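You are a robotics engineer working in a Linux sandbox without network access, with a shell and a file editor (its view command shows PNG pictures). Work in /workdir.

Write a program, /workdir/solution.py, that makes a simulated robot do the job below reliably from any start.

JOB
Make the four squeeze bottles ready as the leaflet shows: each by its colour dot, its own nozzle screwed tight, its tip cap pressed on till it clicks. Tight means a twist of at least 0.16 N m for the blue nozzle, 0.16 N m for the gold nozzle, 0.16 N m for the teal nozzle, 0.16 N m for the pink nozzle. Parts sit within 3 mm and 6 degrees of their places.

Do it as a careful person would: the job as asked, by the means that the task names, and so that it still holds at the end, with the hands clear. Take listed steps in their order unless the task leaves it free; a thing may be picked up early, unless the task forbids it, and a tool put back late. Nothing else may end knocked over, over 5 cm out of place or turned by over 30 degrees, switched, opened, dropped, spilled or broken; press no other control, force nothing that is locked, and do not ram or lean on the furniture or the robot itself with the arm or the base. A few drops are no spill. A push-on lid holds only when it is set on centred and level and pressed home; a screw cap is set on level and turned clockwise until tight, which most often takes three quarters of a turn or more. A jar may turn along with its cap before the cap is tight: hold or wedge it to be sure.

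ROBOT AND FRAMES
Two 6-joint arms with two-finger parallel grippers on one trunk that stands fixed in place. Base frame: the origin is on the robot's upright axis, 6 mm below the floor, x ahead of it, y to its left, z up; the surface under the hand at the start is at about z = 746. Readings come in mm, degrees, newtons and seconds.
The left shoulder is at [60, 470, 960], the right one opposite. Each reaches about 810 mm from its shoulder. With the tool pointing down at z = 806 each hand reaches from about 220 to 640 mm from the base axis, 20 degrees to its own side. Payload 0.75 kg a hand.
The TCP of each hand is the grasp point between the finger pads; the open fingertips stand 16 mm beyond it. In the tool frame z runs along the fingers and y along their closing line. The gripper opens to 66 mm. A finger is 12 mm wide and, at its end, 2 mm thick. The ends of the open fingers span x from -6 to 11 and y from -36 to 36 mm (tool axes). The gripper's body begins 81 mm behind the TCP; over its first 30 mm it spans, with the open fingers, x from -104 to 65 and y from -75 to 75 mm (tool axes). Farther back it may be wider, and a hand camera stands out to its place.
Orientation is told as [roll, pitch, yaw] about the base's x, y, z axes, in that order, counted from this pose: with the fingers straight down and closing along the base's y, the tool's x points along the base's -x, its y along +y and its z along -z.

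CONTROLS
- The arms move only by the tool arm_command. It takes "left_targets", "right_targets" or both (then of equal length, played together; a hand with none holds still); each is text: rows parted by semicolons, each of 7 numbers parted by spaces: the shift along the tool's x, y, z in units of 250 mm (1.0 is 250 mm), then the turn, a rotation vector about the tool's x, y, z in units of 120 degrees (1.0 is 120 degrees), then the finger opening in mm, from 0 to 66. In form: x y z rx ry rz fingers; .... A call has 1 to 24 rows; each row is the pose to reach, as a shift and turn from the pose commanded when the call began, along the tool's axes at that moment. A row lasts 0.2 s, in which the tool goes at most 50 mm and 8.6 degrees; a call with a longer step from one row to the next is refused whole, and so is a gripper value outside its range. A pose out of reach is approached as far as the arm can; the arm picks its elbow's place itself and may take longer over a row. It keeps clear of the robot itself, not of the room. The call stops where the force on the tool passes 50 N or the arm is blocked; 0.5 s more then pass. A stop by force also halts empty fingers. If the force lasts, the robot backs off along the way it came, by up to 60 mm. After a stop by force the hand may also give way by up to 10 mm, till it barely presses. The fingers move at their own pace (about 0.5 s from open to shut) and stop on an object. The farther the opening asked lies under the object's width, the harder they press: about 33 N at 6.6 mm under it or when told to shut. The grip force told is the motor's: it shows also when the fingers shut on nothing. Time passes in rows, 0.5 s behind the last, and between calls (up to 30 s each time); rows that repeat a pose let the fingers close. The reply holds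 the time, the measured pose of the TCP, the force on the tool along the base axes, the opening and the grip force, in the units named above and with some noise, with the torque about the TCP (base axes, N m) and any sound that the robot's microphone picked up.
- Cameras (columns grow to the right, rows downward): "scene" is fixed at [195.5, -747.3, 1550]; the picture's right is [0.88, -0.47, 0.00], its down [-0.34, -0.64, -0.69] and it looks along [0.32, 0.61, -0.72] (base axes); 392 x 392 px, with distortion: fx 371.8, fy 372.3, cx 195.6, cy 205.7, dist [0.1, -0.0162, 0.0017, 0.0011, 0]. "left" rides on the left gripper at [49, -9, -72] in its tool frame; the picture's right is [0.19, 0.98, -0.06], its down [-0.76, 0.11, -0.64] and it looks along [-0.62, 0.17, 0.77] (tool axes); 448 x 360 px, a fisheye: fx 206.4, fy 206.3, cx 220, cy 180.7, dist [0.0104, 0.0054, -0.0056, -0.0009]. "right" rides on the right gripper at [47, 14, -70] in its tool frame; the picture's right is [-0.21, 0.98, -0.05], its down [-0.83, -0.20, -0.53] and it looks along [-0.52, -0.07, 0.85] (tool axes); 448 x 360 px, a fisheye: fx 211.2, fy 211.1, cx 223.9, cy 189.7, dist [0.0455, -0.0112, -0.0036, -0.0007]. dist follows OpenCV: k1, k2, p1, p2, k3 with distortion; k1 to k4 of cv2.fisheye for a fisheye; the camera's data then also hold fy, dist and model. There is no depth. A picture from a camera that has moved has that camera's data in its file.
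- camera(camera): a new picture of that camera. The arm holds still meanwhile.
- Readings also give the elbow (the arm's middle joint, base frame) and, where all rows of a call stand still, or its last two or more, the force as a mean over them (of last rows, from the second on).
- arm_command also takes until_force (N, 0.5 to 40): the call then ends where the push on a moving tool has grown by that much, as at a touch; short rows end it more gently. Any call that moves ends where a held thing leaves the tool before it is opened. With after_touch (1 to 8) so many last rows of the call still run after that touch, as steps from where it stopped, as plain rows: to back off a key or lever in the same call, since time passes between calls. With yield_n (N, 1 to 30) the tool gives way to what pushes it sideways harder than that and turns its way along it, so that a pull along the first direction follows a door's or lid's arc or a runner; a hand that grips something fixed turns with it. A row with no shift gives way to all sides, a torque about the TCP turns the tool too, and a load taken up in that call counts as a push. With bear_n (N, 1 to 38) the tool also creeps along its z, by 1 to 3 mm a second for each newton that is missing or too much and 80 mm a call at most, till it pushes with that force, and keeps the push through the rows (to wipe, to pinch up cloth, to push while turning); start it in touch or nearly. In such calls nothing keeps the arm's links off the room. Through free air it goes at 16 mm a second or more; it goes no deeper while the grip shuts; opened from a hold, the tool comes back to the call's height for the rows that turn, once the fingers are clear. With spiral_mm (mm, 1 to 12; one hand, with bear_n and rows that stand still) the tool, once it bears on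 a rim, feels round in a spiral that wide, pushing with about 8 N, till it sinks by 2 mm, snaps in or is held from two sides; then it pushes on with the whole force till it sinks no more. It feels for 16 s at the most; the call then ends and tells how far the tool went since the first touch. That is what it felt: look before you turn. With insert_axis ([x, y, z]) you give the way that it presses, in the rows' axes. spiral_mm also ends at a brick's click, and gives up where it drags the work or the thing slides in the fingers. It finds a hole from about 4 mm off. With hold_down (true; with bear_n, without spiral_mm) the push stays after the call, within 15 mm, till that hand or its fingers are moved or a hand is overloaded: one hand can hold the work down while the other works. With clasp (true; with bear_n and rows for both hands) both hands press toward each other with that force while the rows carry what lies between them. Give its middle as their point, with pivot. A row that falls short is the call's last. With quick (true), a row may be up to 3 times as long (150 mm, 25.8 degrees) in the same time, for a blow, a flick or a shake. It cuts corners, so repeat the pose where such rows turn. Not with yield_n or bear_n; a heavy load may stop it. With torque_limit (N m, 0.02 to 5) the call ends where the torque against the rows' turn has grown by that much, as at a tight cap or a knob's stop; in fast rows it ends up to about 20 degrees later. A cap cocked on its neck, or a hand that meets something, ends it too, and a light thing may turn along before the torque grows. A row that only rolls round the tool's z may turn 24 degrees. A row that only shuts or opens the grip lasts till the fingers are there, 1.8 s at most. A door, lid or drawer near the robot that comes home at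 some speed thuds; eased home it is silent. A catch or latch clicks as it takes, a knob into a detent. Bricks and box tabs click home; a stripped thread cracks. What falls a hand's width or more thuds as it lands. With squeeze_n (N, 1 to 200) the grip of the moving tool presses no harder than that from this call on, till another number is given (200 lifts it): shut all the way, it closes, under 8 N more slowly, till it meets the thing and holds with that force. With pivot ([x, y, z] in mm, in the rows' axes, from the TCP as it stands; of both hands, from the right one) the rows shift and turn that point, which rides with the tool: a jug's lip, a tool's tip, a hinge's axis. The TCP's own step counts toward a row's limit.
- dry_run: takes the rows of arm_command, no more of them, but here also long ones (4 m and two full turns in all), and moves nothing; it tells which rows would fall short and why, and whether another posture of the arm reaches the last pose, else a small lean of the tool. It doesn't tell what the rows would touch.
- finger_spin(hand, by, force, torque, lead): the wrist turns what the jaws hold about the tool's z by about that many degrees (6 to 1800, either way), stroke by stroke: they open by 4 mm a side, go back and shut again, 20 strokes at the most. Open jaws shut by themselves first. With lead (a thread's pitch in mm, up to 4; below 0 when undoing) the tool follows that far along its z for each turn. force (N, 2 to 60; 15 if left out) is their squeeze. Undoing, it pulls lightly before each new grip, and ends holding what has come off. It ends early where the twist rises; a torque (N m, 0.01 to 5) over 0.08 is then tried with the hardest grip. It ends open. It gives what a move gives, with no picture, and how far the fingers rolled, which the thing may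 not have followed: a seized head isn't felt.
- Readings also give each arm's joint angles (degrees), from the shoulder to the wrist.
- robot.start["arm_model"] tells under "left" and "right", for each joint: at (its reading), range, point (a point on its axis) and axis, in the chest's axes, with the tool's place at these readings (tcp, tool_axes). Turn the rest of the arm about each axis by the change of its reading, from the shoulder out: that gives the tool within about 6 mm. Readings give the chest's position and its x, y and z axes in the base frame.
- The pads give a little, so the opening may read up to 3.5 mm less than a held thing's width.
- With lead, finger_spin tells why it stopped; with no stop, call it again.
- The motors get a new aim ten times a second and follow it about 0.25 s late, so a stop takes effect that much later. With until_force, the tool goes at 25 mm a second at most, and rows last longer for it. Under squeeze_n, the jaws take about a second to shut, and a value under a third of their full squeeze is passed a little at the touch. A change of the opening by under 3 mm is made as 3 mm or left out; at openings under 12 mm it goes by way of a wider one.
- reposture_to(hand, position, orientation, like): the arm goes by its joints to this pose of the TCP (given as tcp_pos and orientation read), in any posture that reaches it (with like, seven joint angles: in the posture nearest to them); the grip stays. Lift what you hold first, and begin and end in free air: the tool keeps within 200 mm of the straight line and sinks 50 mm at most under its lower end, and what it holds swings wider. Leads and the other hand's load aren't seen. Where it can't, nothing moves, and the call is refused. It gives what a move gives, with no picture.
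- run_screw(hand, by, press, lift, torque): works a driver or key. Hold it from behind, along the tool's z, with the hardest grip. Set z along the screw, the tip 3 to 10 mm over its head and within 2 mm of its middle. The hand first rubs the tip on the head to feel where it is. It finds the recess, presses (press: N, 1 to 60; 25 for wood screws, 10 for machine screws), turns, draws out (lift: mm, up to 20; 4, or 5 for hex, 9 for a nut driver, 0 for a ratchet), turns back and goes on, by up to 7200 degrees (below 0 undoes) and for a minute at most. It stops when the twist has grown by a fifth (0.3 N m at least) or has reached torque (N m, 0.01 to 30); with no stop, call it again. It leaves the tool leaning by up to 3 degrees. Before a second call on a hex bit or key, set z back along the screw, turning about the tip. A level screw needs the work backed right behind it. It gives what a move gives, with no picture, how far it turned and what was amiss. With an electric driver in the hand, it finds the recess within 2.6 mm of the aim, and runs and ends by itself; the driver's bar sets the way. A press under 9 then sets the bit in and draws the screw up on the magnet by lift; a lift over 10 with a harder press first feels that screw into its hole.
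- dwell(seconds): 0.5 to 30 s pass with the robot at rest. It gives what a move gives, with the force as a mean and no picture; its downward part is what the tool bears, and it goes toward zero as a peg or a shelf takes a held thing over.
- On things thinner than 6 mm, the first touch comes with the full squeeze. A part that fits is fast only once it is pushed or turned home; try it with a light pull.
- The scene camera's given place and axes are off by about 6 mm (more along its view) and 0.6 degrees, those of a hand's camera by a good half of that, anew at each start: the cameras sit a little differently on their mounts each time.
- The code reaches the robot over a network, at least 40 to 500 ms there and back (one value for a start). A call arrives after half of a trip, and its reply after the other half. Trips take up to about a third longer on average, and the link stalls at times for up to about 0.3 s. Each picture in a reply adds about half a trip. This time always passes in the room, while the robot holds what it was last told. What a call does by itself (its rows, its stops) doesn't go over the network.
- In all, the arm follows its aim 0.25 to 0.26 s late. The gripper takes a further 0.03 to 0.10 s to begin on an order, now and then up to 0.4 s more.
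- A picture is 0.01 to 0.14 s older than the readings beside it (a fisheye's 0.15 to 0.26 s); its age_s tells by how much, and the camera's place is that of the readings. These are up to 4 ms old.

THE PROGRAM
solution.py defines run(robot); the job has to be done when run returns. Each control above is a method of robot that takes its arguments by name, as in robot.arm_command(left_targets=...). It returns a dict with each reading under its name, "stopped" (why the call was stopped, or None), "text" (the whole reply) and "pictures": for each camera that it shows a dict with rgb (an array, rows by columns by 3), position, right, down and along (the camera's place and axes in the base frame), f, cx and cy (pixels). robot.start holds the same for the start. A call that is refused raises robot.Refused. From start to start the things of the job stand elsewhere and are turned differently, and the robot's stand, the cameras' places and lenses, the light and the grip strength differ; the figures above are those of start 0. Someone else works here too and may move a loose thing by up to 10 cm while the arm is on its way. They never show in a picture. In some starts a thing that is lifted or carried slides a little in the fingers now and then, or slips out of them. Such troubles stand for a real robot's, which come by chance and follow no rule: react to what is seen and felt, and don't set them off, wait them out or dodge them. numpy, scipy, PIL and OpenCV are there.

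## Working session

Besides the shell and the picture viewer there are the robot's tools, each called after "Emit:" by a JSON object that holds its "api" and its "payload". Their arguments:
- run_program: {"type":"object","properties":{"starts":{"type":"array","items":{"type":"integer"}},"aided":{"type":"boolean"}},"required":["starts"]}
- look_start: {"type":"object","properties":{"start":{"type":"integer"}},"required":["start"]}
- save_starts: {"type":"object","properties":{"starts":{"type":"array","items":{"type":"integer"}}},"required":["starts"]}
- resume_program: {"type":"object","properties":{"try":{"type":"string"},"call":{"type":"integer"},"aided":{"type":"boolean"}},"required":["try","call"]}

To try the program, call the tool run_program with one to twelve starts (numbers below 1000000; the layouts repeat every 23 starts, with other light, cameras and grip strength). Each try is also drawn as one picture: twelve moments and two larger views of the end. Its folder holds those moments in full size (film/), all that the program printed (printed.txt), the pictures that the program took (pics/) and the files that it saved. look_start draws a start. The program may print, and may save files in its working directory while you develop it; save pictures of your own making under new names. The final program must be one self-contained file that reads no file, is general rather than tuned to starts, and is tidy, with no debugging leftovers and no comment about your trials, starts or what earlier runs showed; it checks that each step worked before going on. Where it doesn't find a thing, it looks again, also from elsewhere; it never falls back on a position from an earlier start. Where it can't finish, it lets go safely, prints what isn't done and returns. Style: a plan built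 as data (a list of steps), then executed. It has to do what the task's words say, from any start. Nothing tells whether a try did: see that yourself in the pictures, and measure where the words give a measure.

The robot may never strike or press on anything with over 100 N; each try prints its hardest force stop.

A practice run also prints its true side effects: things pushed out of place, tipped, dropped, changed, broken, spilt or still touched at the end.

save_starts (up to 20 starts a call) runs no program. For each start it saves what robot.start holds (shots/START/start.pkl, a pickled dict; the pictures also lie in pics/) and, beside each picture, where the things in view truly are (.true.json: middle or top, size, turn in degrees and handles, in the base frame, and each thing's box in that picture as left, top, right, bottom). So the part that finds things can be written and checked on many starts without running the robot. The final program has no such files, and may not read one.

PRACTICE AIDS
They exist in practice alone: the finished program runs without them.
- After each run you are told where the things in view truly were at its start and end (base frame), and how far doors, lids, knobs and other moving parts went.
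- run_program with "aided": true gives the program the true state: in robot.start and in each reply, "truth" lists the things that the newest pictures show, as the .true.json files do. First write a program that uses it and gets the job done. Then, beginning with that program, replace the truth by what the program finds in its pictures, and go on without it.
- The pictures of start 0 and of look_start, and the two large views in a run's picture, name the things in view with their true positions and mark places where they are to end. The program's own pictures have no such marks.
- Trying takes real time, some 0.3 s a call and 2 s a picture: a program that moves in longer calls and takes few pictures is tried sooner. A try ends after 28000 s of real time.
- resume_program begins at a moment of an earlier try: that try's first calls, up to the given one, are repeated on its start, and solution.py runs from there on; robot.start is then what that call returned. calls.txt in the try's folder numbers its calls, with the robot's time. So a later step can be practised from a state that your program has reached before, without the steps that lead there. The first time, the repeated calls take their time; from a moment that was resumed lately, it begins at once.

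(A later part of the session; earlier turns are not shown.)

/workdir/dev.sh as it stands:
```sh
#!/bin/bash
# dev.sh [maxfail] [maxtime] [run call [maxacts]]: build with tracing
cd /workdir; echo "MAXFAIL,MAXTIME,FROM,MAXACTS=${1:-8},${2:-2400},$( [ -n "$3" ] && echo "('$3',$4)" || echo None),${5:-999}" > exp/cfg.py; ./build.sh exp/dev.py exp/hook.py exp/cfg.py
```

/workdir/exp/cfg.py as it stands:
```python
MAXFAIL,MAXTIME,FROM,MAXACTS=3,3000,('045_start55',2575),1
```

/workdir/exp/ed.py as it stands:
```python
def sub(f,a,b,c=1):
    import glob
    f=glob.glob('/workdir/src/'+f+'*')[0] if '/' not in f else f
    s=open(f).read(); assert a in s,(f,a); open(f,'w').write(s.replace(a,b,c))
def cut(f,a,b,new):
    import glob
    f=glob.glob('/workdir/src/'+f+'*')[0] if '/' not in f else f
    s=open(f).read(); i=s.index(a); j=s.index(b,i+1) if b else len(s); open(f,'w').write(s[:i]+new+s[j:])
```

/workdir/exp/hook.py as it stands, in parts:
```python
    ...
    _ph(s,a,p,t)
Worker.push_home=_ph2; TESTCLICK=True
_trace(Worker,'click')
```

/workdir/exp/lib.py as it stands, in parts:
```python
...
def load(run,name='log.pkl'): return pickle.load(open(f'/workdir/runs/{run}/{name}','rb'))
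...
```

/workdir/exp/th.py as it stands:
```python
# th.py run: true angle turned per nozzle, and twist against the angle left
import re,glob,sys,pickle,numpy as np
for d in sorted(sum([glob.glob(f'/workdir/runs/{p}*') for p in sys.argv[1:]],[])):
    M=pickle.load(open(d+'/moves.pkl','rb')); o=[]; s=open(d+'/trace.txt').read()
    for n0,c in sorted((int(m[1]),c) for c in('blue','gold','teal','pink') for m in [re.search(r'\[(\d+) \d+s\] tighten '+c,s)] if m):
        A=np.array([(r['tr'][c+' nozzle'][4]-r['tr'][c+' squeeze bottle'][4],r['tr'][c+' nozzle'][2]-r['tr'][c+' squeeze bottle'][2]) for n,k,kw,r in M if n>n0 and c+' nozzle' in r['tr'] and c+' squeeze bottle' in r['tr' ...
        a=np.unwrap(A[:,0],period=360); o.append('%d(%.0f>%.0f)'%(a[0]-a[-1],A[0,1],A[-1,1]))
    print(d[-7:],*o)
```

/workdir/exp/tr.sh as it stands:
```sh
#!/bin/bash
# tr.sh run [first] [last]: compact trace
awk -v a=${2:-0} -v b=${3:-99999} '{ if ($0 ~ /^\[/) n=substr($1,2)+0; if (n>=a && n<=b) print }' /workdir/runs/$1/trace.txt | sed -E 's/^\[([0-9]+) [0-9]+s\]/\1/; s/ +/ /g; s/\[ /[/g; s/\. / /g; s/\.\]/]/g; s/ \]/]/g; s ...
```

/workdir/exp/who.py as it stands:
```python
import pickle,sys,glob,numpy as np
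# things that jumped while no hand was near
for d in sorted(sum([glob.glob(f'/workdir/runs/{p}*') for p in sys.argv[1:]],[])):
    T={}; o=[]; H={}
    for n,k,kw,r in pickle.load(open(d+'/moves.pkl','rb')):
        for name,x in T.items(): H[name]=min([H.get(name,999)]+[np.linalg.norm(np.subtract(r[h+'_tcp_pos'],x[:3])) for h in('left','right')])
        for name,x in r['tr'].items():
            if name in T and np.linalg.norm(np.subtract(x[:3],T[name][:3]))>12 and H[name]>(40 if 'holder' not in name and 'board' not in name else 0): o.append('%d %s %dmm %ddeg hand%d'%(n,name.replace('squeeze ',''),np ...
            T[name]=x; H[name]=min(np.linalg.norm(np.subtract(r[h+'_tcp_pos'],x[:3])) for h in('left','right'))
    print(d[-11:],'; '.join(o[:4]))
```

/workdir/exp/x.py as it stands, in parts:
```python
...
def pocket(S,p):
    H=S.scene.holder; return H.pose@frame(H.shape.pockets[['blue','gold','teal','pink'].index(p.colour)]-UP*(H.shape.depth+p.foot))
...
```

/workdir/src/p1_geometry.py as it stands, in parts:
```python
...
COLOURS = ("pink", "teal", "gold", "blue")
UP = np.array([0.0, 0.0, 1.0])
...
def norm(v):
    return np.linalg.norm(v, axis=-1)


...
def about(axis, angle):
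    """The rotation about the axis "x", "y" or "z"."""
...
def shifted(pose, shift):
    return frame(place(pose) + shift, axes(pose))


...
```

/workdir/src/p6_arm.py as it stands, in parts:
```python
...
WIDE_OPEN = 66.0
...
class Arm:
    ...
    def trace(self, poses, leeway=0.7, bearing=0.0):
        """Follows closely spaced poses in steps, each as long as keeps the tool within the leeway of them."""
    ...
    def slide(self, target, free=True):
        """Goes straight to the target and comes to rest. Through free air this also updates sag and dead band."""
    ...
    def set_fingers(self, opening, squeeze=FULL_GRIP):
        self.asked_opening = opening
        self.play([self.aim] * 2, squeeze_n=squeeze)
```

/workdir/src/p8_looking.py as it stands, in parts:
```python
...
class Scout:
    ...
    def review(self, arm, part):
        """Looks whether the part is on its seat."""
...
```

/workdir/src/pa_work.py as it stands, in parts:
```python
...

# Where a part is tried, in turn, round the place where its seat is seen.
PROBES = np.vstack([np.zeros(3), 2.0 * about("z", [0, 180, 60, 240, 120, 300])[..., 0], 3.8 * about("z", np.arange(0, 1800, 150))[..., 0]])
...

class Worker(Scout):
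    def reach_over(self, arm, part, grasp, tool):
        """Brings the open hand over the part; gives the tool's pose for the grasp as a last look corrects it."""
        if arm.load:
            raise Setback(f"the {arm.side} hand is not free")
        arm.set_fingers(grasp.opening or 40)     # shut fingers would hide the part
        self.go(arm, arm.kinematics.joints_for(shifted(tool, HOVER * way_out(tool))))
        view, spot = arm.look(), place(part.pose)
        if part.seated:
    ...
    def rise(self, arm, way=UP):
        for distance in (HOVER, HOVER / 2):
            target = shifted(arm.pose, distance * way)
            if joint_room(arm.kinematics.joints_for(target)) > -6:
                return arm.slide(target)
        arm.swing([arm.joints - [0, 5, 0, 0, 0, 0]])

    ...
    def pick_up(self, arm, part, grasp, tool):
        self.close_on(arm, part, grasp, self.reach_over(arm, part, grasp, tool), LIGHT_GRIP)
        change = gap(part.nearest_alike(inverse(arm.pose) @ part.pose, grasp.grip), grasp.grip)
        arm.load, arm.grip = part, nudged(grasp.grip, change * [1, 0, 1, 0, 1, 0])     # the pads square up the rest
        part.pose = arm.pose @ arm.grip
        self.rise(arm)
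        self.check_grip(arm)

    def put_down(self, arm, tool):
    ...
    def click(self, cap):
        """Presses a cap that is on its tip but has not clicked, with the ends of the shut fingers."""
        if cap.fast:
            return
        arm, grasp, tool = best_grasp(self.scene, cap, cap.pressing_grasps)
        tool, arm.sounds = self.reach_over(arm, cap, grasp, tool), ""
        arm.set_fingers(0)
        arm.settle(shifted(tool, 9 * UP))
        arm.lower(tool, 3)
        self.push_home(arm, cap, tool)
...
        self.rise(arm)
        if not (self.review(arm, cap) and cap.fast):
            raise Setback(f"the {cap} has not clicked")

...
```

```bash
cd /workdir/exp && python3 - <<'E'
exec(open('ed.py').read())
s=open('/workdir/src/pa_work.py').read()
if 'may have got wedged' not in s:
    sub('pa','''        self.rise(arm)
        arm.set_fingers(WIDE_OPEN)
        if not (self.review(arm, cap)''','''        # The cap may have got wedged between the pads, so they part while the bottle is still in its pocket.
        arm.slide(shifted(arm.pose, 4 * UP), free=False)
        for opening in (5, 15, 30):
            arm.set_fingers(opening)
        self.rise(arm)
        if not (self.review(arm, cap)''')
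E
cd ..; ./dev.sh 3 3000 045_start55 2575 1 && echo built
```

```text
built
```

Emit:
{"api": "resume_program", "payload": {"try": "045_start55", "call": 2575, "aided": true}}

```text
start 55: the program ran to its end; ended at 3740 s after 55 calls; force stops 0; side effects: none; picture: runs/048_start55/film.png
truly, at the start (base frame, mm): squeeze bottle holder middle [624.0, 87.0, 760.0], turned -116.0 degrees; blue squeeze bottle middle [696.0, 341.0, 798.0], turned -151.0 degrees; gold squeeze bottle middle [360.0, 348.0, 788.0], turned 25.0 degrees; teal squeeze bottle middle [435.0, 317.0, 788.0], turned 70.0 degrees; pink squeeze bottle middle [618.0, 360.0, 798.0], turned -25.0 degrees; blue nozzle middle [628.0, -353.0, 755.0], turned 68.0 degrees; gold nozzle middle [637.0, -275.0, 764.0], turned 78.0 degrees; teal nozzle middle [646.0, -86.0, 764.0], turned 148.0 degrees; pink nozzle middle [547.0, -292.0, 764.0], turned 33.0 degrees; blue tip cap middle [406.0, -133.0, 756.0], turned 71.0 degrees; gold tip cap middle [308.0, -291.0, 746.0], turned 12.0 degrees; teal tip cap middle [421.0, -189.0, 756.0], turned -170.0 degrees; pink tip cap middle [471.0, -302.0, 756.0], turned -93.0 degrees; nozzle board middle [562.0, -224.0, 745.0], turned -79.0 degrees
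truly, at the end (base frame, mm): squeeze bottle holder middle [624.0, 87.0, 760.0], turned -116.0 degrees; blue squeeze bottle middle [674.0, 172.0, 800.0], turned 152.0 degrees; gold squeeze bottle middle [645.0, 113.0, 800.0], turned -29.0 degrees; teal squeeze bottle middle [617.0, 54.0, 800.0], turned 152.0 degrees; pink squeeze bottle middle [588.0, -4.0, 800.0], turned -118.0 degrees; blue nozzle middle [674.0, 172.0, 857.0], turned 132.0 degrees; gold nozzle middle [645.0, 113.0, 857.0], turned 125.0 degrees; teal nozzle middle [617.0, 54.0, 857.0], turned -166.0 degrees; pink nozzle middle [588.0, -4.0, 857.0], turned 177.0 degrees; blue tip cap middle [405.0, -132.0, 756.0], turned 161.0 degrees; gold tip cap middle [308.0, -291.0, 746.0], turned 12.0 degrees; teal tip cap middle [421.0, -190.0, 756.0], turned -83.0 degrees; pink tip cap middle [588.0, -4.0, 877.0], turned -133.0 degrees; nozzle board middle [562.0, -224.0, 745.0], turned -79.0 degrees; bottle rack leaflet middle [877.0, 58.0, 875.0], turned -96.0 degrees; bottle board middle [645.0, 400.0, 745.0], turned -101.0 degrees

[2630 2257s] cpu 2
```

```bash
cd /workdir/exp && python3 - <<'E'
exec(open('lib.py').read())
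for n,k,kw,r in load('048_start55','moves.pkl'):
    if 2609<=n<=2622: print(n,k[:5],np.round(r['right_tcp_pos']),np.round(r['right_contact_force']),r['right_grip_width'],r.get('heard'),[np.round(r['tr'].get(x,[0])).astype(int).tolist() for x in('pink squeeze bottle',)])
E
echo; ./tr.sh 045_start47 | grep -v "fit check" | grep -B22 "does not go in" | cut -c1-120 | tail -n 30; echo; ./tr.sh 045_start63 | grep -v "fit check" | grep -B6 "not where" | cut -c1-120;  echo; ./tr.sh 045_start60 | grep -v "fit " | grep -B4 "left the tool" | cut -c1-120
```

```text
2609 repos [579.  -7. 901.] [-4. -4. 26.] 0.0 None [[588, -4, 800, 0, -118]]
2610 dwell [579.  -7. 901.] [-3. -2. 28.] 0.0 None [[588, -4, 800, 0, -118]]
2611 repos [580.  -7. 901.] [-0.  0. 28.] 0.0 snap [[588, -4, 800, 0, -118]]
2612 dwell [580.  -7. 901.] [ 1. -0. 29.] 0.0 None [[588, -4, 800, 0, -118]]
2613 repos [580.  -7. 902.] [ 4.  3. -0.] 0.0 None [[588, -4, 800, 0, -118]]
2614 repos [580.  -7. 904.] [ 1.  0. -5.] 0.0 None [[588, -4, 800, 0, -118]]
2615 dwell [580.  -7. 904.] [ 1.  0. -6.] 0.0 None [[588, -4, 800, 0, -118]]
2616 arm_c [580.  -7. 905.] [-1.  0. -5.] 6.1 None [[588, -4, 800, 0, -118]]
2617 arm_c [580.  -6. 907.] [11.  8. -3.] 15.0 None [[588, -4, 800, 0, -118]]
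2618 arm_c [580.  -6. 908.] [-2. -1. -6.] 30.0 None [[588, -4, 800, 0, -118]]
2619 repos [580.  -6. 952.] [ 0. -0. -5.] 30.0 None [[588, -4, 800, 0, -118]]
2620 dwell [580.  -6. 952.] [-0. -1. -5.] 30.0 None [[588, -4, 800, 0, -118]]
2621 repos [579.  -6. 952.] [-8. -5. -2.] 30.0 None [[588, -4, 800, 0, -118]]
2622 arm_c [588. -62. 911.] [14.  9. -3.] 30.0 None [[588, -4, 800, 0, -118]]

1877 lower -> 12 [0.3 0.2 12 0.3 -0.2 -0.1]
1880 check_grip -> ('[1 1 1] l0/1', ([1.6, 0.4, 12]))
1880 fit fit_stack q0.18/104 [-0.3 -0.2 -0.7]
1880 fit fit_stack q0.71/96 [0.4 0.2 0.8]
1880 fit fit_holder q0.69/189 [0.1 -0.1 0.8 0 0 0.1]
1880 fit fit_stack q0.72/96 [0.3 0.2 0.7]
1888 lower -> 11.9 [-0.1 0.7 11.9 0.2 -0.3 0.2]
1893 check_grip -> ('[0 0 1] l0/1', ([1.6, 0.3, 12]))
1893 fit fit_stack q0.15/103 [-1 -0.1 -1.7]
1893 fit fit_stack q0.67/95 [0.3 0.1 0.7]
1893 fit fit_holder q0.72/188 [-0.1 -0.3 0.8 0 -0.1 0]
1893 fit fit_stack q0.66/95 [0.3 0.2 0.7]
1901 lower -> 12 [0.7 -0.3 12 0.2 -0.3 -0.1]
1904 check_grip -> ('[0 1 1] l0/1', ([1.6, 0.3, 12]))
1904 fit fit_stack q0.17/100 [0 0.7 0.6]
1904 fit fit_stack q0.66/94 [0.2 0.5 0.9]
1904 fit fit_holder q0.70/166 [-0.1 0.3 0.9 -0.1 -0.1 0]
1904 fit fit_stack q0.66/94 [0.4 0.3 0.9]
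1912 lower -> 12 [0.5 0 12 0.1 -0.2 -0.1]
1915 check_grip -> ('[0 1 1] l0/1', ([1.6, 0.3, 12]))
1915 fit fit_stack q0.18/103 [-0.6 -0.1 -1.2]
1915 fit fit_stack q0.70/98 [0.3 0.2 0.8]
Setback: the pink tip cap does not go in

641 close_on -> w-0.8 [0.5 -0.5 0.1 0 -0.1 -0.1]
645 check_grip -> ('[3 1 -1] l89/90', ([2.5, 0 , 8.9]))
645 set_in_place R [590 -50 854] t59
653 check_grip -> ('[1 -1 0] l1/1', ([2.2, 0.1, 8.6]))
653 fit fit_holder q0.36/192 [0.9 -3.6 0.1 0.1 0.1 0.6]
653 fit fit_stack q0.27/103 [1.8 -1.4 -0.2]
Setback: the pink pocket is not where it was

249 pick_up L blue bottle pitch-20/w38 [576 127 812] t20
263 close_on -> w-0.8 [1.1 -0.7 0.1 -0.1 -0.2 0.2]
266 check_grip -> ('[-4 11 1] l4/0', ([-23.1, 1.3, 70]))
266 put_down L [312 17 851] t16
Setback: stopped (left hand): the held thing left the tool; the commanded pose is now the measured one
--
734 pick_up R teal bottle pitch10/w38 [312 12 806] t9
749 close_on -> w-0.8 [0.4 0.4 -0.1 0.1 -0.2 0.3]
752 check_grip -> ('[-61 -19 69] l1/90', ([7.9, -0.7, 29]))
752 set_in_place R [485 -103 819] t9
Setback: stopped (right hand): the held thing left the tool; the commanded pose is now the measured one
--
786 find teal bottle 
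873 inspect -> [-2 -1 -3] l90/90
873 pick_up L teal bottle pitch65/w21 [420 44 770] t28
883 close_on -> w-1.3 [0.5 -0.4 -0.3 0 -0.1 0.1]
Setback: stopped (left hand): the held thing left the tool; the commanded pose is now the measured one
```

```bash
cd /workdir/exp && ./tr.sh 045_start47 1662 1760 | grep -v "fit " | cut -c1-120 | head -20; python3 - <<'E'
exec(open('lib.py').read())
import re
ns=[int(m) for m in re.findall(r'\[(\d+) \d+s\] +lower ->',open('../runs/045_start47/trace.txt').read()) if 1662<int(m)<2330]
for n,k,kw,r in load('045_start47','moves.pkl'):
    if n in ns:
        for c in COLOURS:
            if c+' tip cap' in r['tr'] and c+' nozzle' in r['tr']:
                u,v=np.array(r['tr'][c+' tip cap']),np.array(r['tr'][c+' nozzle'])
                if norm((u-v)[:3])<45 and (u-v)[2]>18.5: print(n,c,(u-v)[:3],u[3],v[3],r['right_contact_force'][2])
E
```

```text
1662 review -> 1 ('[0 0 0] l0/0', np.True_, 633, ([0., 0., 0]))
1662 mount pink tip cap
1677 inspect -> [4 0 -2] l90/90
1677 pick_up R pink tip cap pitch60/w12 [442 -253 770] t29
1689 close_on -> w-0.2 [-0.4 0.1 -0.4]
1692 check_grip -> ('[4 1 -2] l90/90', ([1.6, 0.3, 12.3]))
1692 set_in_place R [568 83 882] t59
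1700 check_grip -> ('[0 1 0] l0/0', ([1.6, 0.3, 12.2]))
1706 lower -> 13.8 [0.3 0.1 13.8 0 -0.4 0.2]
1709 check_grip -> ('[0 1 0] l0/1', ([1.7, 0.3, 12.3]))
1717 lower -> 11.9 [0.3 0.3 11.9 0.1 0 -0.1]
1722 check_grip -> ('[1 0 1] l0/0', ([1.6, 0.2, 12.2]))
1730 lower -> 11.7 [0.1 0.8 11.7 0.3 -0.1 0.3]
1733 check_grip -> ('[0 0 0] l0/0', ([1.6, 0.3, 12.2]))
1741 lower -> 11.8 [0.5 0.6 11.8 0.4 -0.1 -0.2]
1744 check_grip -> ('[0 1 0] l0/0', ([1.6, 0.3, 12.2]))
1752 lower -> 11.8 [0.8 -0.1 11.8 0.1 -0.3 0]
1755 check_grip -> ('[0 1 0] l0/0', ([1.6, 0.3, 12.2]))
1706 pink [ 1.  1. 32.] 0.0 0.0 3.8
1717 pink [ 3.  1. 30.] 0.0 0.0 4.3
1730 pink [-2.  1. 30.] 0.0 0.0 4.2
1741 pink [ 1.  3. 30.] 0.0 0.0 3.1
1752 pink [ 0. -2. 30.] 0.0 0.0 4.8
1763 pink [ 0.  3. 30.] 1.0 0.0 5.7
1774 pink [ 2. -1. 30.] 0.0 0.0 5.3
1787 pink [ 4.  1. 30.] 0.0 0.0 4.7
1798 pink [-3.  4. 30.] 1.0 0.0 6.4
1809 pink [ 3. -3. 31.] 1.0 0.0 3.8
1820 pink [ 1.  3. 30.] 1.0 0.0 3.8
1831 pink [-2. -3. 30.] 0.0 0.0 4.7
1842 pink [ 3.  3. 30.] 0.0 0.0 4.3
1855 pink [-3.  1. 30.] 1.0 0.0 3.3
1866 pink [ 4. -2. 30.] 1.0 0.0 3.9
1877 pink [-2.  4. 30.] 0.0 0.0 4.3
1888 pink [ 0. -3. 30.] 1.0 0.0 4.3
1901 pink [ 3.  3. 30.] 1.0 0.0 4.2
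1912 pink [-3. -1. 30.] 1.0 0.0 4.8
2021 pink [-1.  0. 20.] 0.0 0.0 3.1
2054 pink [ 0.  0. 20.] 0.0 0.0 3.3
2141 teal [ 1.  0. 20.] 1.0 0.0 6.0
2196 teal [ 0. -1. 20.] 1.0 0.0 3.4
2273 gold [ 0.  1. 21.] 0.0 0.0 3.0
```

```bash
cd /workdir/exp && python3 - <<'E'
exec(open('ed.py').read())
cut('pa','# Where a part is tried','class Worker','''SPOKES = about("z", [0, 180, 60, 240, 120, 300, 30, 210, 90, 270, 150, 330])[..., 0]

# Where a part is tried, in turn, round the place where its seat is seen.
PROBES = np.vstack([np.zeros(3), 1.5 * SPOKES[:6], 2.6 * SPOKES[6:], 3.8 * SPOKES])

# A cap clicks only while it is level, so the hardest push also rocks it.
LIGHT_PUSHES = [(force, 0) for force in (2, 4, 6)]
CAP_PUSHES = [(force, 0) for force in range(6, 35, 4)] + [(36, shift) for shift in (*2 * SPOKES[:6], 0)]


''')
sub('/workdir/exp/hook.py','TESTCLICK=True','TESTCLICK=False')
E
python3 who.py 043 044 045 | cut -c1-200 | awk 'NF>1'; cd ..; ./dev.sh 8 7000 && echo built
```

```text
/043_start1 1062 teal nozzle 69mm 47deg hand67; 1063 teal nozzle 62mm 84deg hand78
043_start22 1838 blue bottle 12mm -4deg hand194; 1838 blue nozzle 12mm -3deg hand186
/043_start4 260 pink bottle 43mm 0deg hand47; 264 pink bottle 294mm -17deg hand46; 266 pink bottle 204mm -9deg hand43
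/043_start9 518 pink nozzle 13mm -87deg hand73; 519 pink nozzle 46mm 43deg hand77
/044_start0 764 blue nozzle 31mm -1deg hand72; 765 blue nozzle 35mm 0deg hand97
044_start11 1305 teal nozzle 81mm -102deg hand78
044_start15 711 teal nozzle 43mm 127deg hand61; 712 teal nozzle 100mm 126deg hand83
044_start22 524 blue nozzle 65mm 163deg hand64
/044_start6 2218 gold tip cap 61mm 91deg hand48
045_start48 263 teal bottle 44mm 0deg hand55; 267 teal bottle 117mm 60deg hand56; 269 teal bottle 66mm 31deg hand41
045_start50 260 pink bottle 43mm 0deg hand50; 264 pink bottle 293mm -18deg hand48; 266 pink bottle 205mm -9deg hand45
045_start55 2614 pink bottle 41mm -3deg hand99; 2614 pink nozzle 41mm -2deg hand43; 2616 pink bottle 144mm 5deg hand98; 2616 pink nozzle 202mm 154deg hand43
045_start58 589 gold nozzle 48mm -30deg hand68; 590 gold nozzle 60mm 167deg hand60
045_start60 751 teal bottle 66mm 44deg hand64; 884 teal bottle 25mm 14deg hand47
045_start62 618 pink nozzle 30mm -3deg hand69; 1083 blue bottle 12mm -3deg hand189; 1553 blue bottle 12mm -5deg hand136
045_start63 1137 gold tip cap 57mm 103deg hand69
built
```

Emit:
{"api": "run_program", "payload": {"starts": [64,65,67,69,72,74,78,79,80,82,84,91], "aided": true}}

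```text
start 64: the program ran to its end; ended at 2493 s after 2027 calls; force stops 0; side effects: none; picture: runs/049_start64/film.png
truly, at the start (base frame, mm): squeeze bottle holder middle [473.0, -105.0, 762.0], turned 164.0 degrees; blue squeeze bottle middle [670.0, 306.0, 799.0], turned 82.0 degrees; gold squeeze bottle middle [428.0, 211.0, 799.0], turned 106.0 degrees; teal squeeze bottle middle [634.0, 143.0, 799.0], turned 121.0 degrees; pink squeeze bottle middle [468.0, 285.0, 799.0], turned 164.0 degrees; blue nozzle middle [562.0, -443.0, 766.0], turned 82.0 degrees; gold nozzle middle [485.0, -489.0, 766.0], turned -17.0 degrees; teal nozzle middle [490.0, -295.0, 766.0], turned -12.0 degrees; pink nozzle middle [485.0, -361.0, 766.0], turned -46.0 degrees; blue tip cap middle [343.0, -371.0, 758.0], turned 32.0 degrees; gold tip cap middle [207.0, -385.0, 749.0], turned 0.0 degrees; teal tip cap middle [376.0, -278.0, 758.0], turned 61.0 degrees; pink tip cap middle [351.0, -316.0, 758.0], turned -112.0 degrees; nozzle board middle [469.0, -381.0, 747.0], turned -101.0 degrees
truly, at the end (base frame, mm): squeeze bottle holder middle [472.0, -106.0, 762.0], turned 164.0 degrees; blue squeeze bottle middle [564.0, -141.0, 802.0], turned 72.0 degrees; gold squeeze bottle middle [501.0, -123.0, 802.0], turned 162.0 degrees; teal squeeze bottle middle [439.0, -105.0, 802.0], turned 164.0 degrees; pink squeeze bottle middle [376.0, -86.0, 802.0], turned 73.0 degrees; blue nozzle middle [564.0, -141.0, 859.0], turned -12.0 degrees; gold nozzle middle [501.0, -123.0, 859.0], turned -23.0 degrees; teal nozzle middle [439.0, -105.0, 859.0], turned -93.0 degrees; pink nozzle middle [376.0, -86.0, 859.0], turned -68.0 degrees; blue tip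 cap middle [564.0, -141.0, 878.0], turned 159.0 degrees; gold tip cap middle [501.0, -123.0, 878.0], turned 83.0 degrees; teal tip cap middle [439.0, -105.0, 878.0], turned 178.0 degrees; pink tip cap middle [376.0, -86.0, 878.0], turned -167.0 degrees; nozzle board middle [469.0, -381.0, 747.0], turned -101.0 degrees; bottle board middle [567.0, 234.0, 747.0], turned -109.0 degrees
All four bottles are ready.
[2027 1931s] cpu 78

start 65: the program ran to its end; ended at 3335 s after 2708 calls; force stops 0; side effects: none; picture: runs/049_start65/film.png
truly, at the start (base frame, mm): squeeze bottle holder middle [555.0, 59.0, 755.0], turned -168.0 degrees; blue squeeze bottle middle [540.0, 324.0, 792.0], turned -57.0 degrees; gold squeeze bottle middle [462.0, 452.0, 792.0], turned -171.0 degrees; teal squeeze bottle middle [409.0, 326.0, 792.0], turned -62.0 degrees; pink squeeze bottle middle [632.0, 285.0, 792.0], turned 157.0 degrees; blue nozzle middle [565.0, -203.0, 759.0], turned 158.0 degrees; gold nozzle middle [652.0, -143.0, 750.0], turned -73.0 degrees; teal nozzle middle [447.0, -245.0, 759.0], turned 7.0 degrees; pink nozzle middle [624.0, -356.0, 759.0], turned 102.0 degrees; blue tip cap middle [425.0, -349.0, 751.0], turned -50.0 degrees; gold tip cap middle [370.0, -297.0, 751.0], turned -85.0 degrees; teal tip cap middle [367.0, -174.0, 751.0], turned -3.0 degrees; pink tip cap middle [412.0, -314.0, 755.0], turned 93.0 degrees; nozzle board middle [507.0, -275.0, 740.0], turned -82.0 degrees
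truly, at the end (base frame, mm): squeeze bottle holder middle [555.0, 60.0, 755.0], turned -169.0 degrees; blue squeeze bottle middle [650.0, 69.0, 795.0], turned 10.0 degrees; gold squeeze bottle middle [587.0, 59.0, 795.0], turned 99.0 degrees; teal squeeze bottle middle [525.0, 47.0, 795.0], turned -81.0 degrees; pink squeeze bottle middle [463.0, 35.0, 795.0], turned -172.0 degrees; blue nozzle middle [650.0, 69.0, 849.0], turned 172.0 degrees; gold nozzle middle [587.0, 59.0, 849.0], turned -4.0 degrees; teal nozzle middle [525.0, 47.0, 849.0], turned 162.0 degrees; pink nozzle middle [463.0, 35.0, 849.0], turned 112.0 degrees; blue tip cap middle [650.0, 69.0, 868.0], turned 17.0 degrees; gold tip cap middle [587.0, 59.0, 868.0], turned -107.0 degrees; teal tip cap middle [525.0, 47.0, 868.0], turned -97.0 degrees; pink tip cap middle [463.0, 35.0, 868.0], turned 18.0 degrees; bottle board middle [563.0, 363.0, 740.0], turned -105.0 degrees; nozzle board middle [507.0, -275.0, 740.0], turned -82.0 degrees
All four bottles are ready.
[2708 2487s] cpu 79

start 67: the program ran to its end; ended at 2834 s after 2295 calls; force stops 0; side effects: none; picture: runs/049_start67/film.png
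truly, at the start (base frame, mm): squeeze bottle holder middle [536.0, -135.0, 760.0], turned 176.0 degrees; blue squeeze bottle middle [489.0, 197.0, 797.0], turned -80.0 degrees; gold squeeze bottle middle [647.0, 122.0, 797.0], turned -127.0 degrees; teal squeeze bottle middle [549.0, 275.0, 797.0], turned 156.0 degrees; pink squeeze bottle middle [658.0, 240.0, 797.0], turned 110.0 degrees; blue nozzle middle [701.0, -511.0, 752.0], turned -73.0 degrees; gold nozzle middle [621.0, -297.0, 761.0], turned 94.0 degrees; teal nozzle middle [614.0, -394.0, 761.0], turned 63.0 degrees; pink nozzle middle [528.0, -429.0, 761.0], turned -76.0 degrees; blue tip cap middle [382.0, -336.0, 756.0], turned -144.0 degrees; gold tip cap middle [322.0, -440.0, 747.0], turned 1.0 degrees; teal tip cap middle [372.0, -250.0, 756.0], turned 113.0 degrees; pink tip cap middle [395.0, -376.0, 760.0], turned 82.0 degrees; nozzle board middle [504.0, -351.0, 745.0], turned -88.0 degrees; bottle board middle [630.0, 203.0, 745.0], turned -110.0 degrees
truly, at the end (base frame, mm): squeeze bottle holder middle [535.0, -136.0, 760.0], turned 175.0 degrees; blue squeeze bottle middle [630.0, -152.0, 800.0], turned -7.0 degrees; gold squeeze bottle middle [567.0, -146.0, 800.0], turned 173.0 degrees; teal squeeze bottle middle [503.0, -140.0, 800.0], turned -95.0 degrees; pink squeeze bottle middle [440.0, -134.0, 800.0], turned 175.0 degrees; blue nozzle middle [630.0, -152.0, 855.0], turned 102.0 degrees; gold nozzle middle [567.0, -146.0, 855.0], turned -117.0 degrees; teal nozzle middle [503.0, -140.0, 855.0], turned -101.0 degrees; pink nozzle middle [440.0, -134.0, 855.0], turned -67.0 degrees; blue tip cap middle [630.0, -152.0, 874.0], turned -110.0 degrees; gold tip cap middle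 [567.0, -146.0, 874.0], turned -78.0 degrees; teal tip cap middle [503.0, -140.0, 874.0], turned 108.0 degrees; pink tip cap middle [440.0, -134.0, 874.0], turned -158.0 degrees; nozzle board middle [504.0, -351.0, 745.0], turned -88.0 degrees
Setback: the right arm has fallen short
All four bottles are ready.
[2295 2091s] cpu 81

start 69: the program ran to its end; ended at 3151 s after 2226 calls; force stops 0; side effects: none; picture: runs/049_start69/film.png
truly, at the start (base frame, mm): squeeze bottle holder middle [580.0, -228.0, 766.0], turned -12.0 degrees; blue squeeze bottle middle [564.0, 260.0, 804.0], turned 74.0 degrees; gold squeeze bottle middle [620.0, 38.0, 804.0], turned 157.0 degrees; teal squeeze bottle middle [687.0, 218.0, 804.0], turned 171.0 degrees; pink squeeze bottle middle [559.0, 185.0, 804.0], turned 171.0 degrees; blue nozzle middle [591.0, -555.0, 777.0], turned 87.0 degrees; gold nozzle middle [623.0, -378.0, 770.0], turned -58.0 degrees; teal nozzle middle [656.0, -433.0, 770.0], turned -44.0 degrees; pink nozzle middle [539.0, -484.0, 770.0], turned -27.0 degrees; blue tip cap middle [392.0, -399.0, 753.0], turned -50.0 degrees; gold tip cap middle [444.0, -524.0, 762.0], turned 54.0 degrees; teal tip cap middle [514.0, -337.0, 762.0], turned -99.0 degrees; pink tip cap middle [308.0, -428.0, 753.0], turned -25.0 degrees; nozzle board middle [559.0, -473.0, 751.0], turned -105.0 degrees; bottle board middle [631.0, 148.0, 751.0], turned -117.0 degrees
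truly, at the end (base frame, mm): squeeze bottle holder middle [585.0, -228.0, 766.0], turned -13.0 degrees; blue squeeze bottle middle [492.0, -199.0, 807.0], turned 77.0 degrees; gold squeeze bottle middle [556.0, -212.0, 807.0], turned -14.0 degrees; teal squeeze bottle middle [619.0, -227.0, 807.0], turned 76.0 degrees; pink squeeze bottle middle [684.0, -241.0, 807.0], turned -13.0 degrees; blue nozzle middle [492.0, -199.0, 863.0], turned 29.0 degrees; gold nozzle middle [556.0, -212.0, 863.0], turned 166.0 degrees; teal nozzle middle [619.0, -227.0, 863.0], turned -143.0 degrees; pink nozzle middle [684.0, -241.0, 864.0], turned 135.0 degrees; blue tip cap middle [492.0, -199.0, 883.0], turned 170.0 degrees; gold tip cap middle [556.0, -212.0, 883.0], turned -98.0 degrees; teal tip cap middle [619.0, -227.0, 883.0], turned -105.0 degrees; pink tip cap middle [684.0, -241.0, 883.0], turned -131.0 degrees; nozzle board middle [559.0, -473.0, 751.0], turned -105.0 degrees
All four bottles are ready.
[2226 2300s] cpu 71

start 72: the program ran to its end; ended at 4233 s after 3574 calls; force stops 2, the hardest at 50 N; side effects: none; picture: runs/049_start72/film.png
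truly, at the start (base frame, mm): squeeze bottle holder middle [579.0, -78.0, 766.0], turned 54.0 degrees; blue squeeze bottle middle [662.0, 145.0, 803.0], turned 145.0 degrees; gold squeeze bottle middle [590.0, 325.0, 803.0], turned -117.0 degrees; teal squeeze bottle middle [428.0, 199.0, 803.0], turned 102.0 degrees; pink squeeze bottle middle [514.0, 183.0, 803.0], turned -111.0 degrees; blue nozzle middle [570.0, -472.0, 776.0], turned 134.0 degrees; gold nozzle middle [621.0, -242.0, 769.0], turned 10.0 degrees; teal nozzle middle [639.0, -310.0, 769.0], turned -142.0 degrees; pink nozzle middle [534.0, -304.0, 769.0], turned 47.0 degrees; blue tip cap middle [365.0, -363.0, 761.0], turned -72.0 degrees; gold tip cap middle [383.0, -416.0, 761.0], turned -148.0 degrees; teal tip cap middle [336.0, -221.0, 752.0], turned -30.0 degrees; pink tip cap middle [410.0, -376.0, 765.0], turned -54.0 degrees; nozzle board middle [503.0, -364.0, 750.0], turned -95.0 degrees; bottle board middle [576.0, 228.0, 750.0], turned -101.0 degrees; bottle rack leaflet middle [803.0, -92.0, 878.0], turned -95.0 degrees
truly, at the end (base frame, mm): squeeze bottle holder middle [579.0, -79.0, 766.0], turned 53.0 degrees; blue squeeze bottle middle [512.0, -154.0, 807.0], turned 54.0 degrees; gold squeeze bottle middle [552.0, -100.0, 807.0], turned 142.0 degrees; teal squeeze bottle middle [592.0, -47.0, 807.0], turned 51.0 degrees; pink squeeze bottle middle [631.0, 5.0, 807.0], turned -37.0 degrees; blue nozzle middle [512.0, -154.0, 864.0], turned -166.0 degrees; gold nozzle middle [552.0, -100.0, 864.0], turned 79.0 degrees; teal nozzle middle [592.0, -47.0, 864.0], turned -62.0 degrees; pink nozzle middle [631.0, 5.0, 864.0], turned -50.0 degrees; blue tip cap middle [365.0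, -365.0, 761.0], turned -76.0 degrees; gold tip cap middle [552.0, -100.0, 884.0], turned 166.0 degrees; teal tip cap middle [512.0, -154.0, 883.0], turned -178.0 degrees; pink tip cap middle [631.0, 5.0, 884.0], turned 57.0 degrees; nozzle board middle [503.0, -364.0, 750.0], turned -95.0 degrees; bottle board middle [576.0, 228.0, 750.0], turned -101.0 degrees
Setback: the teal tip cap is not to be seen
Setback: the teal tip cap is not to be seen
Setback: the teal tip cap is not to be seen
Setback: the blue tip cap has not clicked
Setback: stopped (right hand): the force on the tool passed its limit at 50 N (the readings are from after the
Setback: stopped (right hand): the force on the tool passed its limit at 50 N (the readings are from after the
Setback: the teal tip cap is not to be seen
Setback: the teal tip cap is not to be seen
[3574 3039s] cpu 101

start 74: the program ran to its end; ended at 2860 s after 1937 calls; force stops 0; side effects: none; picture: runs/049_start74/film.png
truly, at the start (base frame, mm): squeeze bottle holder middle [467.0, -100.0, 769.0], turned -93.0 degrees; blue squeeze bottle middle [509.0, 341.0, 807.0], turned -178.0 degrees; gold squeeze bottle middle [608.0, 135.0, 807.0], turned 152.0 degrees; teal squeeze bottle middle [407.0, 130.0, 797.0], turned -53.0 degrees; pink squeeze bottle middle [549.0, 200.0, 807.0], turned 22.0 degrees; blue nozzle middle [462.0, -557.0, 773.0], turned 78.0 degrees; gold nozzle middle [437.0, -435.0, 773.0], turned 49.0 degrees; teal nozzle middle [508.0, -457.0, 773.0], turned -179.0 degrees; pink nozzle middle [543.0, -369.0, 773.0], turned 131.0 degrees; blue tip cap middle [257.0, -300.0, 755.0], turned 39.0 degrees; gold tip cap middle [297.0, -454.0, 765.0], turned 66.0 degrees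; teal tip cap middle [334.0, -327.0, 765.0], turned -98.0 degrees; pink tip cap middle [341.0, -457.0, 765.0], turned 34.0 degrees; nozzle board middle [428.0, -430.0, 754.0], turned -103.0 degrees; bottle board middle [576.0, 216.0, 754.0], turned -118.0 degrees
truly, at the end (base frame, mm): squeeze bottle holder middle [466.0, -100.0, 769.0], turned -94.0 degrees; blue squeeze bottle middle [480.0, -3.0, 809.0], turned 86.0 degrees; gold squeeze bottle middle [476.0, -68.0, 809.0], turned 175.0 degrees; teal squeeze bottle middle [472.0, -133.0, 809.0], turned -4.0 degrees; pink squeeze bottle middle [468.0, -198.0, 809.0], turned -3.0 degrees; blue nozzle middle [480.0, -3.0, 866.0], turned -173.0 degrees; gold nozzle middle [476.0, -68.0, 866.0], turned 162.0 degrees; teal nozzle middle [472.0, -133.0, 866.0], turned 164.0 degrees; pink nozzle middle [468.0, -198.0, 866.0], turned 164.0 degrees; gold tip cap middle [476.0, -68.0, 885.0], turned 178.0 degrees; teal tip cap middle [472.0, -133.0, 885.0], turned -168.0 degrees; pink tip cap middle [468.0, -198.0, 885.0], turned -113.0 degrees; nozzle board middle [428.0, -430.0, 754.0], turned -103.0 degrees; bottle board middle [576.0, 216.0, 754.0], turned -118.0 degrees
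All four bottles are ready.
[1937 2146s] cpu 73

start 78: the program ran to its end; ended at 3574 s after 3060 calls; force stops 0; side effects: none; picture: runs/049_start78/film.png
truly, at the start (base frame, mm): squeeze bottle holder middle [624.0, 87.0, 760.0], turned -116.0 degrees; blue squeeze bottle middle [696.0, 341.0, 798.0], turned -151.0 degrees; gold squeeze bottle middle [360.0, 348.0, 788.0], turned 25.0 degrees; teal squeeze bottle middle [435.0, 317.0, 788.0], turned 70.0 degrees; pink squeeze bottle middle [618.0, 360.0, 798.0], turned -25.0 degrees; blue nozzle middle [628.0, -353.0, 755.0], turned 68.0 degrees; gold nozzle middle [637.0, -275.0, 764.0], turned 78.0 degrees; teal nozzle middle [646.0, -86.0, 764.0], turned 148.0 degrees; pink nozzle middle [547.0, -292.0, 764.0], turned 33.0 degrees; blue tip cap middle [406.0, -133.0, 756.0], turned 71.0 degrees; gold tip cap middle [308.0, -291.0, 746.0], turned 12.0 degrees; teal tip cap middle [421.0, -189.0, 756.0], turned -170.0 degrees; pink tip cap middle [471.0, -302.0, 756.0], turned -93.0 degrees; nozzle board middle [562.0, -224.0, 745.0], turned -79.0 degrees
truly, at the end (base frame, mm): squeeze bottle holder middle [621.0, 88.0, 760.0], turned -116.0 degrees; blue squeeze bottle middle [671.0, 174.0, 800.0], turned 154.0 degrees; gold squeeze bottle middle [643.0, 114.0, 800.0], turned -27.0 degrees; teal squeeze bottle middle [614.0, 55.0, 800.0], turned -27.0 degrees; pink squeeze bottle middle [586.0, -4.0, 800.0], turned -118.0 degrees; blue nozzle middle [671.0, 174.0, 857.0], turned 89.0 degrees; gold nozzle middle [643.0, 114.0, 857.0], turned 168.0 degrees; teal nozzle middle [614.0, 55.0, 857.0], turned -165.0 degrees; pink nozzle middle [586.0, -4.0, 857.0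], turned 110.0 degrees; blue tip cap middle [671.0, 174.0, 877.0], turned 141.0 degrees; gold tip cap middle [643.0, 114.0, 877.0], turned -95.0 degrees; teal tip cap middle [614.0, 55.0, 877.0], turned -133.0 degrees; pink tip cap middle [586.0, -4.0, 877.0], turned -136.0 degrees; bottle board middle [644.0, 400.0, 745.0], turned -101.0 degrees; nozzle board middle [562.0, -223.0, 745.0], turned -79.0 degrees
All four bottles are ready.
[3060 2724s] cpu 82

start 79: the program ran to its end; ended at 2792 s after 2072 calls; force stops 0; side effects: none; picture: runs/049_start79/film.png
truly, at the start (base frame, mm): squeeze bottle holder middle [510.0, 122.0, 752.0], turned 15.0 degrees; blue squeeze bottle middle [454.0, 318.0, 788.0], turned -72.0 degrees; gold squeeze bottle middle [657.0, 418.0, 788.0], turned 75.0 degrees; teal squeeze bottle middle [372.0, 452.0, 788.0], turned 135.0 degrees; pink squeeze bottle middle [577.0, 522.0, 788.0], turned 65.0 degrees; blue nozzle middle [674.0, -261.0, 752.0], turned 76.0 degrees; gold nozzle middle [625.0, -150.0, 755.0], turned -158.0 degrees; teal nozzle middle [673.0, -198.0, 755.0], turned -58.0 degrees; pink nozzle middle [599.0, -215.0, 752.0], turned 133.0 degrees; blue tip cap middle [479.0, -192.0, 747.0], turned -131.0 degrees; gold tip cap middle [488.0, -351.0, 748.0], turned 92.0 degrees; teal tip cap middle [415.0, -145.0, 747.0], turned 97.0 degrees; pink tip cap middle [506.0, -256.0, 748.0], turned -145.0 degrees; bottle board middle [523.0, 387.0, 737.0], turned -71.0 degrees
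truly, at the end (base frame, mm): squeeze bottle holder middle [510.0, 121.0, 752.0], turned 15.0 degrees; blue squeeze bottle middle [417.0, 103.0, 791.0], turned -165.0 degrees; gold squeeze bottle middle [478.0, 120.0, 791.0], turned 105.0 degrees; teal squeeze bottle middle [539.0, 137.0, 791.0], turned -76.0 degrees; pink squeeze bottle middle [600.0, 153.0, 791.0], turned -76.0 degrees; blue nozzle middle [417.0, 103.0, 845.0], turned 15.0 degrees; gold nozzle middle [478.0, 120.0, 845.0], turned -60.0 degrees; teal nozzle middle [539.0, 137.0, 845.0], turned -141.0 degrees; pink nozzle middle [600.0, 153.0, 845.0], turned -110.0 degrees; blue tip cap middle [417.0, 103.0, 864.0], turned -112.0 degrees; gold tip cap middle [478.0, 120.0, 864.0], turned -119.0 degrees; teal tip cap middle [539.0, 137.0, 864.0], turned -137.0 degrees; pink tip cap middle [600.0, 153.0, 864.0], turned -100.0 degrees; bottle board middle [523.0, 387.0, 737.0], turned -71.0 degrees
All four bottles are ready.
[2072 2068s] cpu 86

start 80: the program ran to its end; ended at 3164 s after 2168 calls; force stops 0; side effects: none; picture: runs/049_start80/film.png
truly, at the start (base frame, mm): squeeze bottle holder middle [494.0, 27.0, 767.0], turned -177.0 degrees; blue squeeze bottle middle [553.0, 433.0, 804.0], turned -33.0 degrees; gold squeeze bottle middle [525.0, 236.0, 804.0], turned -84.0 degrees; teal squeeze bottle middle [376.0, 244.0, 804.0], turned -150.0 degrees; pink squeeze bottle middle [387.0, 340.0, 804.0], turned -86.0 degrees; blue nozzle middle [734.0, -341.0, 759.0], turned -69.0 degrees; gold nozzle middle [589.0, -150.0, 771.0], turned -60.0 degrees; teal nozzle middle [638.0, -280.0, 771.0], turned 11.0 degrees; pink nozzle middle [526.0, -261.0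, 771.0], turned 114.0 degrees; blue tip cap middle [463.0, -226.0, 763.0], turned 43.0 degrees; gold tip cap middle [440.0, -387.0, 754.0], turned 103.0 degrees; teal tip cap middle [421.0, -208.0, 763.0], turned -179.0 degrees; pink tip cap middle [467.0, -308.0, 763.0], turned 146.0 degrees; nozzle board middle [557.0, -242.0, 753.0], turned -67.0 degrees; bottle board middle [474.0, 344.0, 753.0], turned -92.0 degrees
truly, at the end (base frame, mm): squeeze bottle holder middle [494.0, 28.0, 767.0], turned -178.0 degrees; blue squeeze bottle middle [590.0, 24.0, 807.0], turned -88.0 degrees; gold squeeze bottle middle [526.0, 21.0, 807.0], turned 0.0 degrees; teal squeeze bottle middle [463.0, 19.0, 807.0], turned 1.0 degrees; pink squeeze bottle middle [400.0, 16.0, 807.0], turned 91.0 degrees; blue nozzle middle [590.0, 24.0, 862.0], turned 15.0 degrees; gold nozzle middle [526.0, 21.0, 862.0], turned -15.0 degrees; teal nozzle middle [463.0, 19.0, 862.0], turned 15.0 degrees; pink nozzle middle [400.0, 16.0, 862.0], turned 38.0 degrees; blue tip cap middle [590.0, 24.0, 880.0], turned -109.0 degrees; gold tip cap middle [526.0, 21.0, 880.0], turned -87.0 degrees; pink tip cap middle [400.0, 16.0, 880.0], turned -169.0 degrees; bottle board middle [474.0, 344.0, 753.0], turned -92.0 degrees; nozzle board middle [557.0, -242.0, 753.0], turned -67.0 degrees
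All four bottles are ready.
[2168 2322s] cpu 73

start 82: the program ran to its end; ended at 2918 s after 2492 calls; force stops 0; side effects: none; picture: runs/049_start82/film.png
truly, at the start (base frame, mm): squeeze bottle holder middle [521.0, -8.0, 756.0], turned -26.0 degrees; blue squeeze bottle middle [597.0, 197.0, 792.0], turned 145.0 degrees; gold squeeze bottle middle [389.0, 392.0, 792.0], turned -122.0 degrees; teal squeeze bottle middle [414.0, 173.0, 792.0], turned -24.0 degrees; pink squeeze bottle middle [523.0, 294.0, 792.0], turned -49.0 degrees; blue nozzle middle [668.0, -382.0, 760.0], turned -75.0 degrees; gold nozzle middle [531.0, -310.0, 760.0], turned 60.0 degrees; teal nozzle middle [624.0, -442.0, 760.0], turned 42.0 degrees; pink nozzle middle [669.0, -239.0, 760.0], turned 151.0 degrees; blue tip cap middle [480.0, -368.0, 752.0], turned -176.0 degrees; gold tip cap middle [423.0, -388.0, 752.0], turned 140.0 degrees; teal tip cap middle [360.0, -247.0, 744.0], turned 16.0 degrees; pink tip cap middle [433.0, -448.0, 752.0], turned 153.0 degrees; nozzle board middle [563.0, -331.0, 742.0], turned -91.0 degrees; bottle board middle [487.0, 286.0, 742.0], turned -95.0 degrees
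truly, at the end (base frame, mm): squeeze bottle holder middle [520.0, -8.0, 756.0], turned -27.0 degrees; blue squeeze bottle middle [441.0, 40.0, 795.0], turned 151.0 degrees; gold squeeze bottle middle [495.0, 13.0, 795.0], turned 152.0 degrees; teal squeeze bottle middle [551.0, -16.0, 795.0], turned 61.0 degrees; pink squeeze bottle middle [606.0, -44.0, 795.0], turned 62.0 degrees; blue nozzle middle [441.0, 40.0, 848.0], turned 138.0 degrees; gold nozzle middle [495.0, 13.0, 848.0], turned 113.0 degrees; teal nozzle middle [551.0, -16.0, 848.0], turned 65.0 degrees; pink nozzle middle [606.0, -44.0, 848.0], turned 112.0 degrees; blue tip cap middle [441.0, 40.0, 866.0], turned -98.0 degrees; gold tip cap middle [495.0, 13.0, 866.0], turned -87.0 degrees; teal tip cap middle [551.0, -16.0, 866.0], turned -172.0 degrees; pink tip cap middle [606.0, -44.0, 866.0], turned -159.0 degrees; bottle board middle [487.0, 286.0, 742.0], turned -95.0 degrees; nozzle board middle [562.0, -331.0, 742.0], turned -91.0 degrees
Setback: the teal nozzle has moved
All four bottles are ready.
[2492 2275s] cpu 74

start 84: the program ran to its end; ended at 3070 s after 2349 calls; force stops 0; side effects: none; picture: runs/049_start84/film.png
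truly, at the start (base frame, mm): squeeze bottle holder middle [535.0, -112.0, 768.0], turned 164.0 degrees; blue squeeze bottle middle [511.0, 181.0, 806.0], turned -143.0 degrees; gold squeeze bottle middle [670.0, 253.0, 806.0], turned 5.0 degrees; teal squeeze bottle middle [559.0, 297.0, 806.0], turned -45.0 degrees; pink squeeze bottle middle [521.0, 100.0, 806.0], turned 2.0 degrees; blue nozzle middle [595.0, -486.0, 773.0], turned 166.0 degrees; gold nozzle middle [589.0, -347.0, 773.0], turned 73.0 degrees; teal nozzle middle [576.0, -543.0, 773.0], turned 33.0 degrees; pink nozzle middle [499.0, -384.0, 773.0], turned 28.0 degrees; blue tip cap middle [360.0, -364.0, 755.0], turned -29.0 degrees; gold tip cap middle [212.0, -382.0, 755.0], turned 90.0 degrees; teal tip cap middle [410.0, -357.0, 765.0], turned 43.0 degrees; pink tip cap middle [275.0, -328.0, 755.0], turned -83.0 degrees; bottle board middle [592.0, 174.0, 753.0], turned -137.0 degrees; nozzle board middle [500.0, -456.0, 753.0], turned -102.0 degrees
truly, at the end (base frame, mm): squeeze bottle holder middle [537.0, -110.0, 768.0], turned 165.0 degrees; blue squeeze bottle middle [629.0, -143.0, 809.0], turned 74.0 degrees; gold squeeze bottle middle [566.0, -126.0, 809.0], turned -105.0 degrees; teal squeeze bottle middle [504.0, -110.0, 809.0], turned -15.0 degrees; pink squeeze bottle middle [441.0, -93.0, 809.0], turned -16.0 degrees; blue nozzle middle [629.0, -143.0, 865.0], turned -48.0 degrees; gold nozzle middle [566.0, -126.0, 865.0], turned -36.0 degrees; teal nozzle middle [504.0, -110.0, 865.0], turned -15.0 degrees; pink nozzle middle [441.0, -93.0, 865.0], turned -98.0 degrees; blue tip cap middle [629.0, -143.0, 884.0], turned -164.0 degrees; gold tip cap middle [566.0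, -126.0, 884.0], turned -94.0 degrees; teal tip cap middle [504.0, -110.0, 884.0], turned -163.0 degrees; pink tip cap middle [441.0, -93.0, 884.0], turned -168.0 degrees; nozzle board middle [500.0, -456.0, 753.0], turned -102.0 degrees
All four bottles are ready.
[2349 2355s] cpu 81

start 91: the program ran to its end; ended at 2885 s after 1971 calls; force stops 0; side effects: none; picture: runs/049_start91/film.png
truly, at the start (base frame, mm): squeeze bottle holder middle [498.0, 121.0, 768.0], turned 111.0 degrees; blue squeeze bottle middle [350.0, 532.0, 805.0], turned 57.0 degrees; gold squeeze bottle middle [275.0, 506.0, 805.0], turned 70.0 degrees; teal squeeze bottle middle [327.0, 342.0, 805.0], turned 131.0 degrees; pink squeeze bottle middle [386.0, 486.0, 805.0], turned -29.0 degrees; blue nozzle middle [521.0, -190.0, 772.0], turned 87.0 degrees; gold nozzle middle [668.0, -165.0, 772.0], turned -3.0 degrees; teal nozzle middle [698.0, -105.0, 763.0], turned 173.0 degrees; pink nozzle middle [578.0, -98.0, 772.0], turned -40.0 degrees; blue tip cap middle [423.0, -98.0, 764.0], turned 177.0 degrees; gold tip cap middle [460.0, -312.0, 764.0], turned -137.0 degrees; teal tip cap middle [441.0, -185.0, 764.0], turned 16.0 degrees; pink tip cap middle [431.0, -208.0, 764.0], turned 148.0 degrees; nozzle board middle [555.0, -162.0, 753.0], turned -78.0 degrees; bottle board middle [415.0, 461.0, 753.0], turned -64.0 degrees
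truly, at the end (base frame, mm): squeeze bottle holder middle [497.0, 121.0, 768.0], turned 110.0 degrees; blue squeeze bottle middle [522.0, 29.0, 807.0], turned -162.0 degrees; gold squeeze bottle middle [501.0, 88.0, 807.0], turned 110.0 degrees; teal squeeze bottle middle [478.0, 148.0, 807.0], turned 110.0 degrees; pink squeeze bottle middle [458.0, 208.0, 807.0], turned 20.0 degrees; blue nozzle middle [522.0, 29.0, 862.0], turned -32.0 degrees; gold nozzle middle [501.0, 88.0, 862.0], turned -46.0 degrees; teal nozzle middle [478.0, 148.0, 862.0], turned -29.0 degrees; pink nozzle middle [458.0, 208.0, 862.0], turned -79.0 degrees; blue tip cap middle [522.0, 29.0, 881.0], turned -97.0 degrees; gold tip cap middle [501.0, 88.0, 881.0], turned -152.0 degrees; teal tip cap middle [478.0, 148.0, 881.0], turned 140.0 degrees; pink tip cap middle [458.0, 208.0, 881.0], turned -178.0 degrees; bottle board middle [415.0, 461.0, 753.0], turned -64.0 degrees
Setback: stopped in row 4 (right hand): the held thing left the tool; the commanded pose is now the measured o
Setback: the teal tip cap has slipped out of the fingers
All four bottles are ready.
[1971 2121s] cpu 87
```

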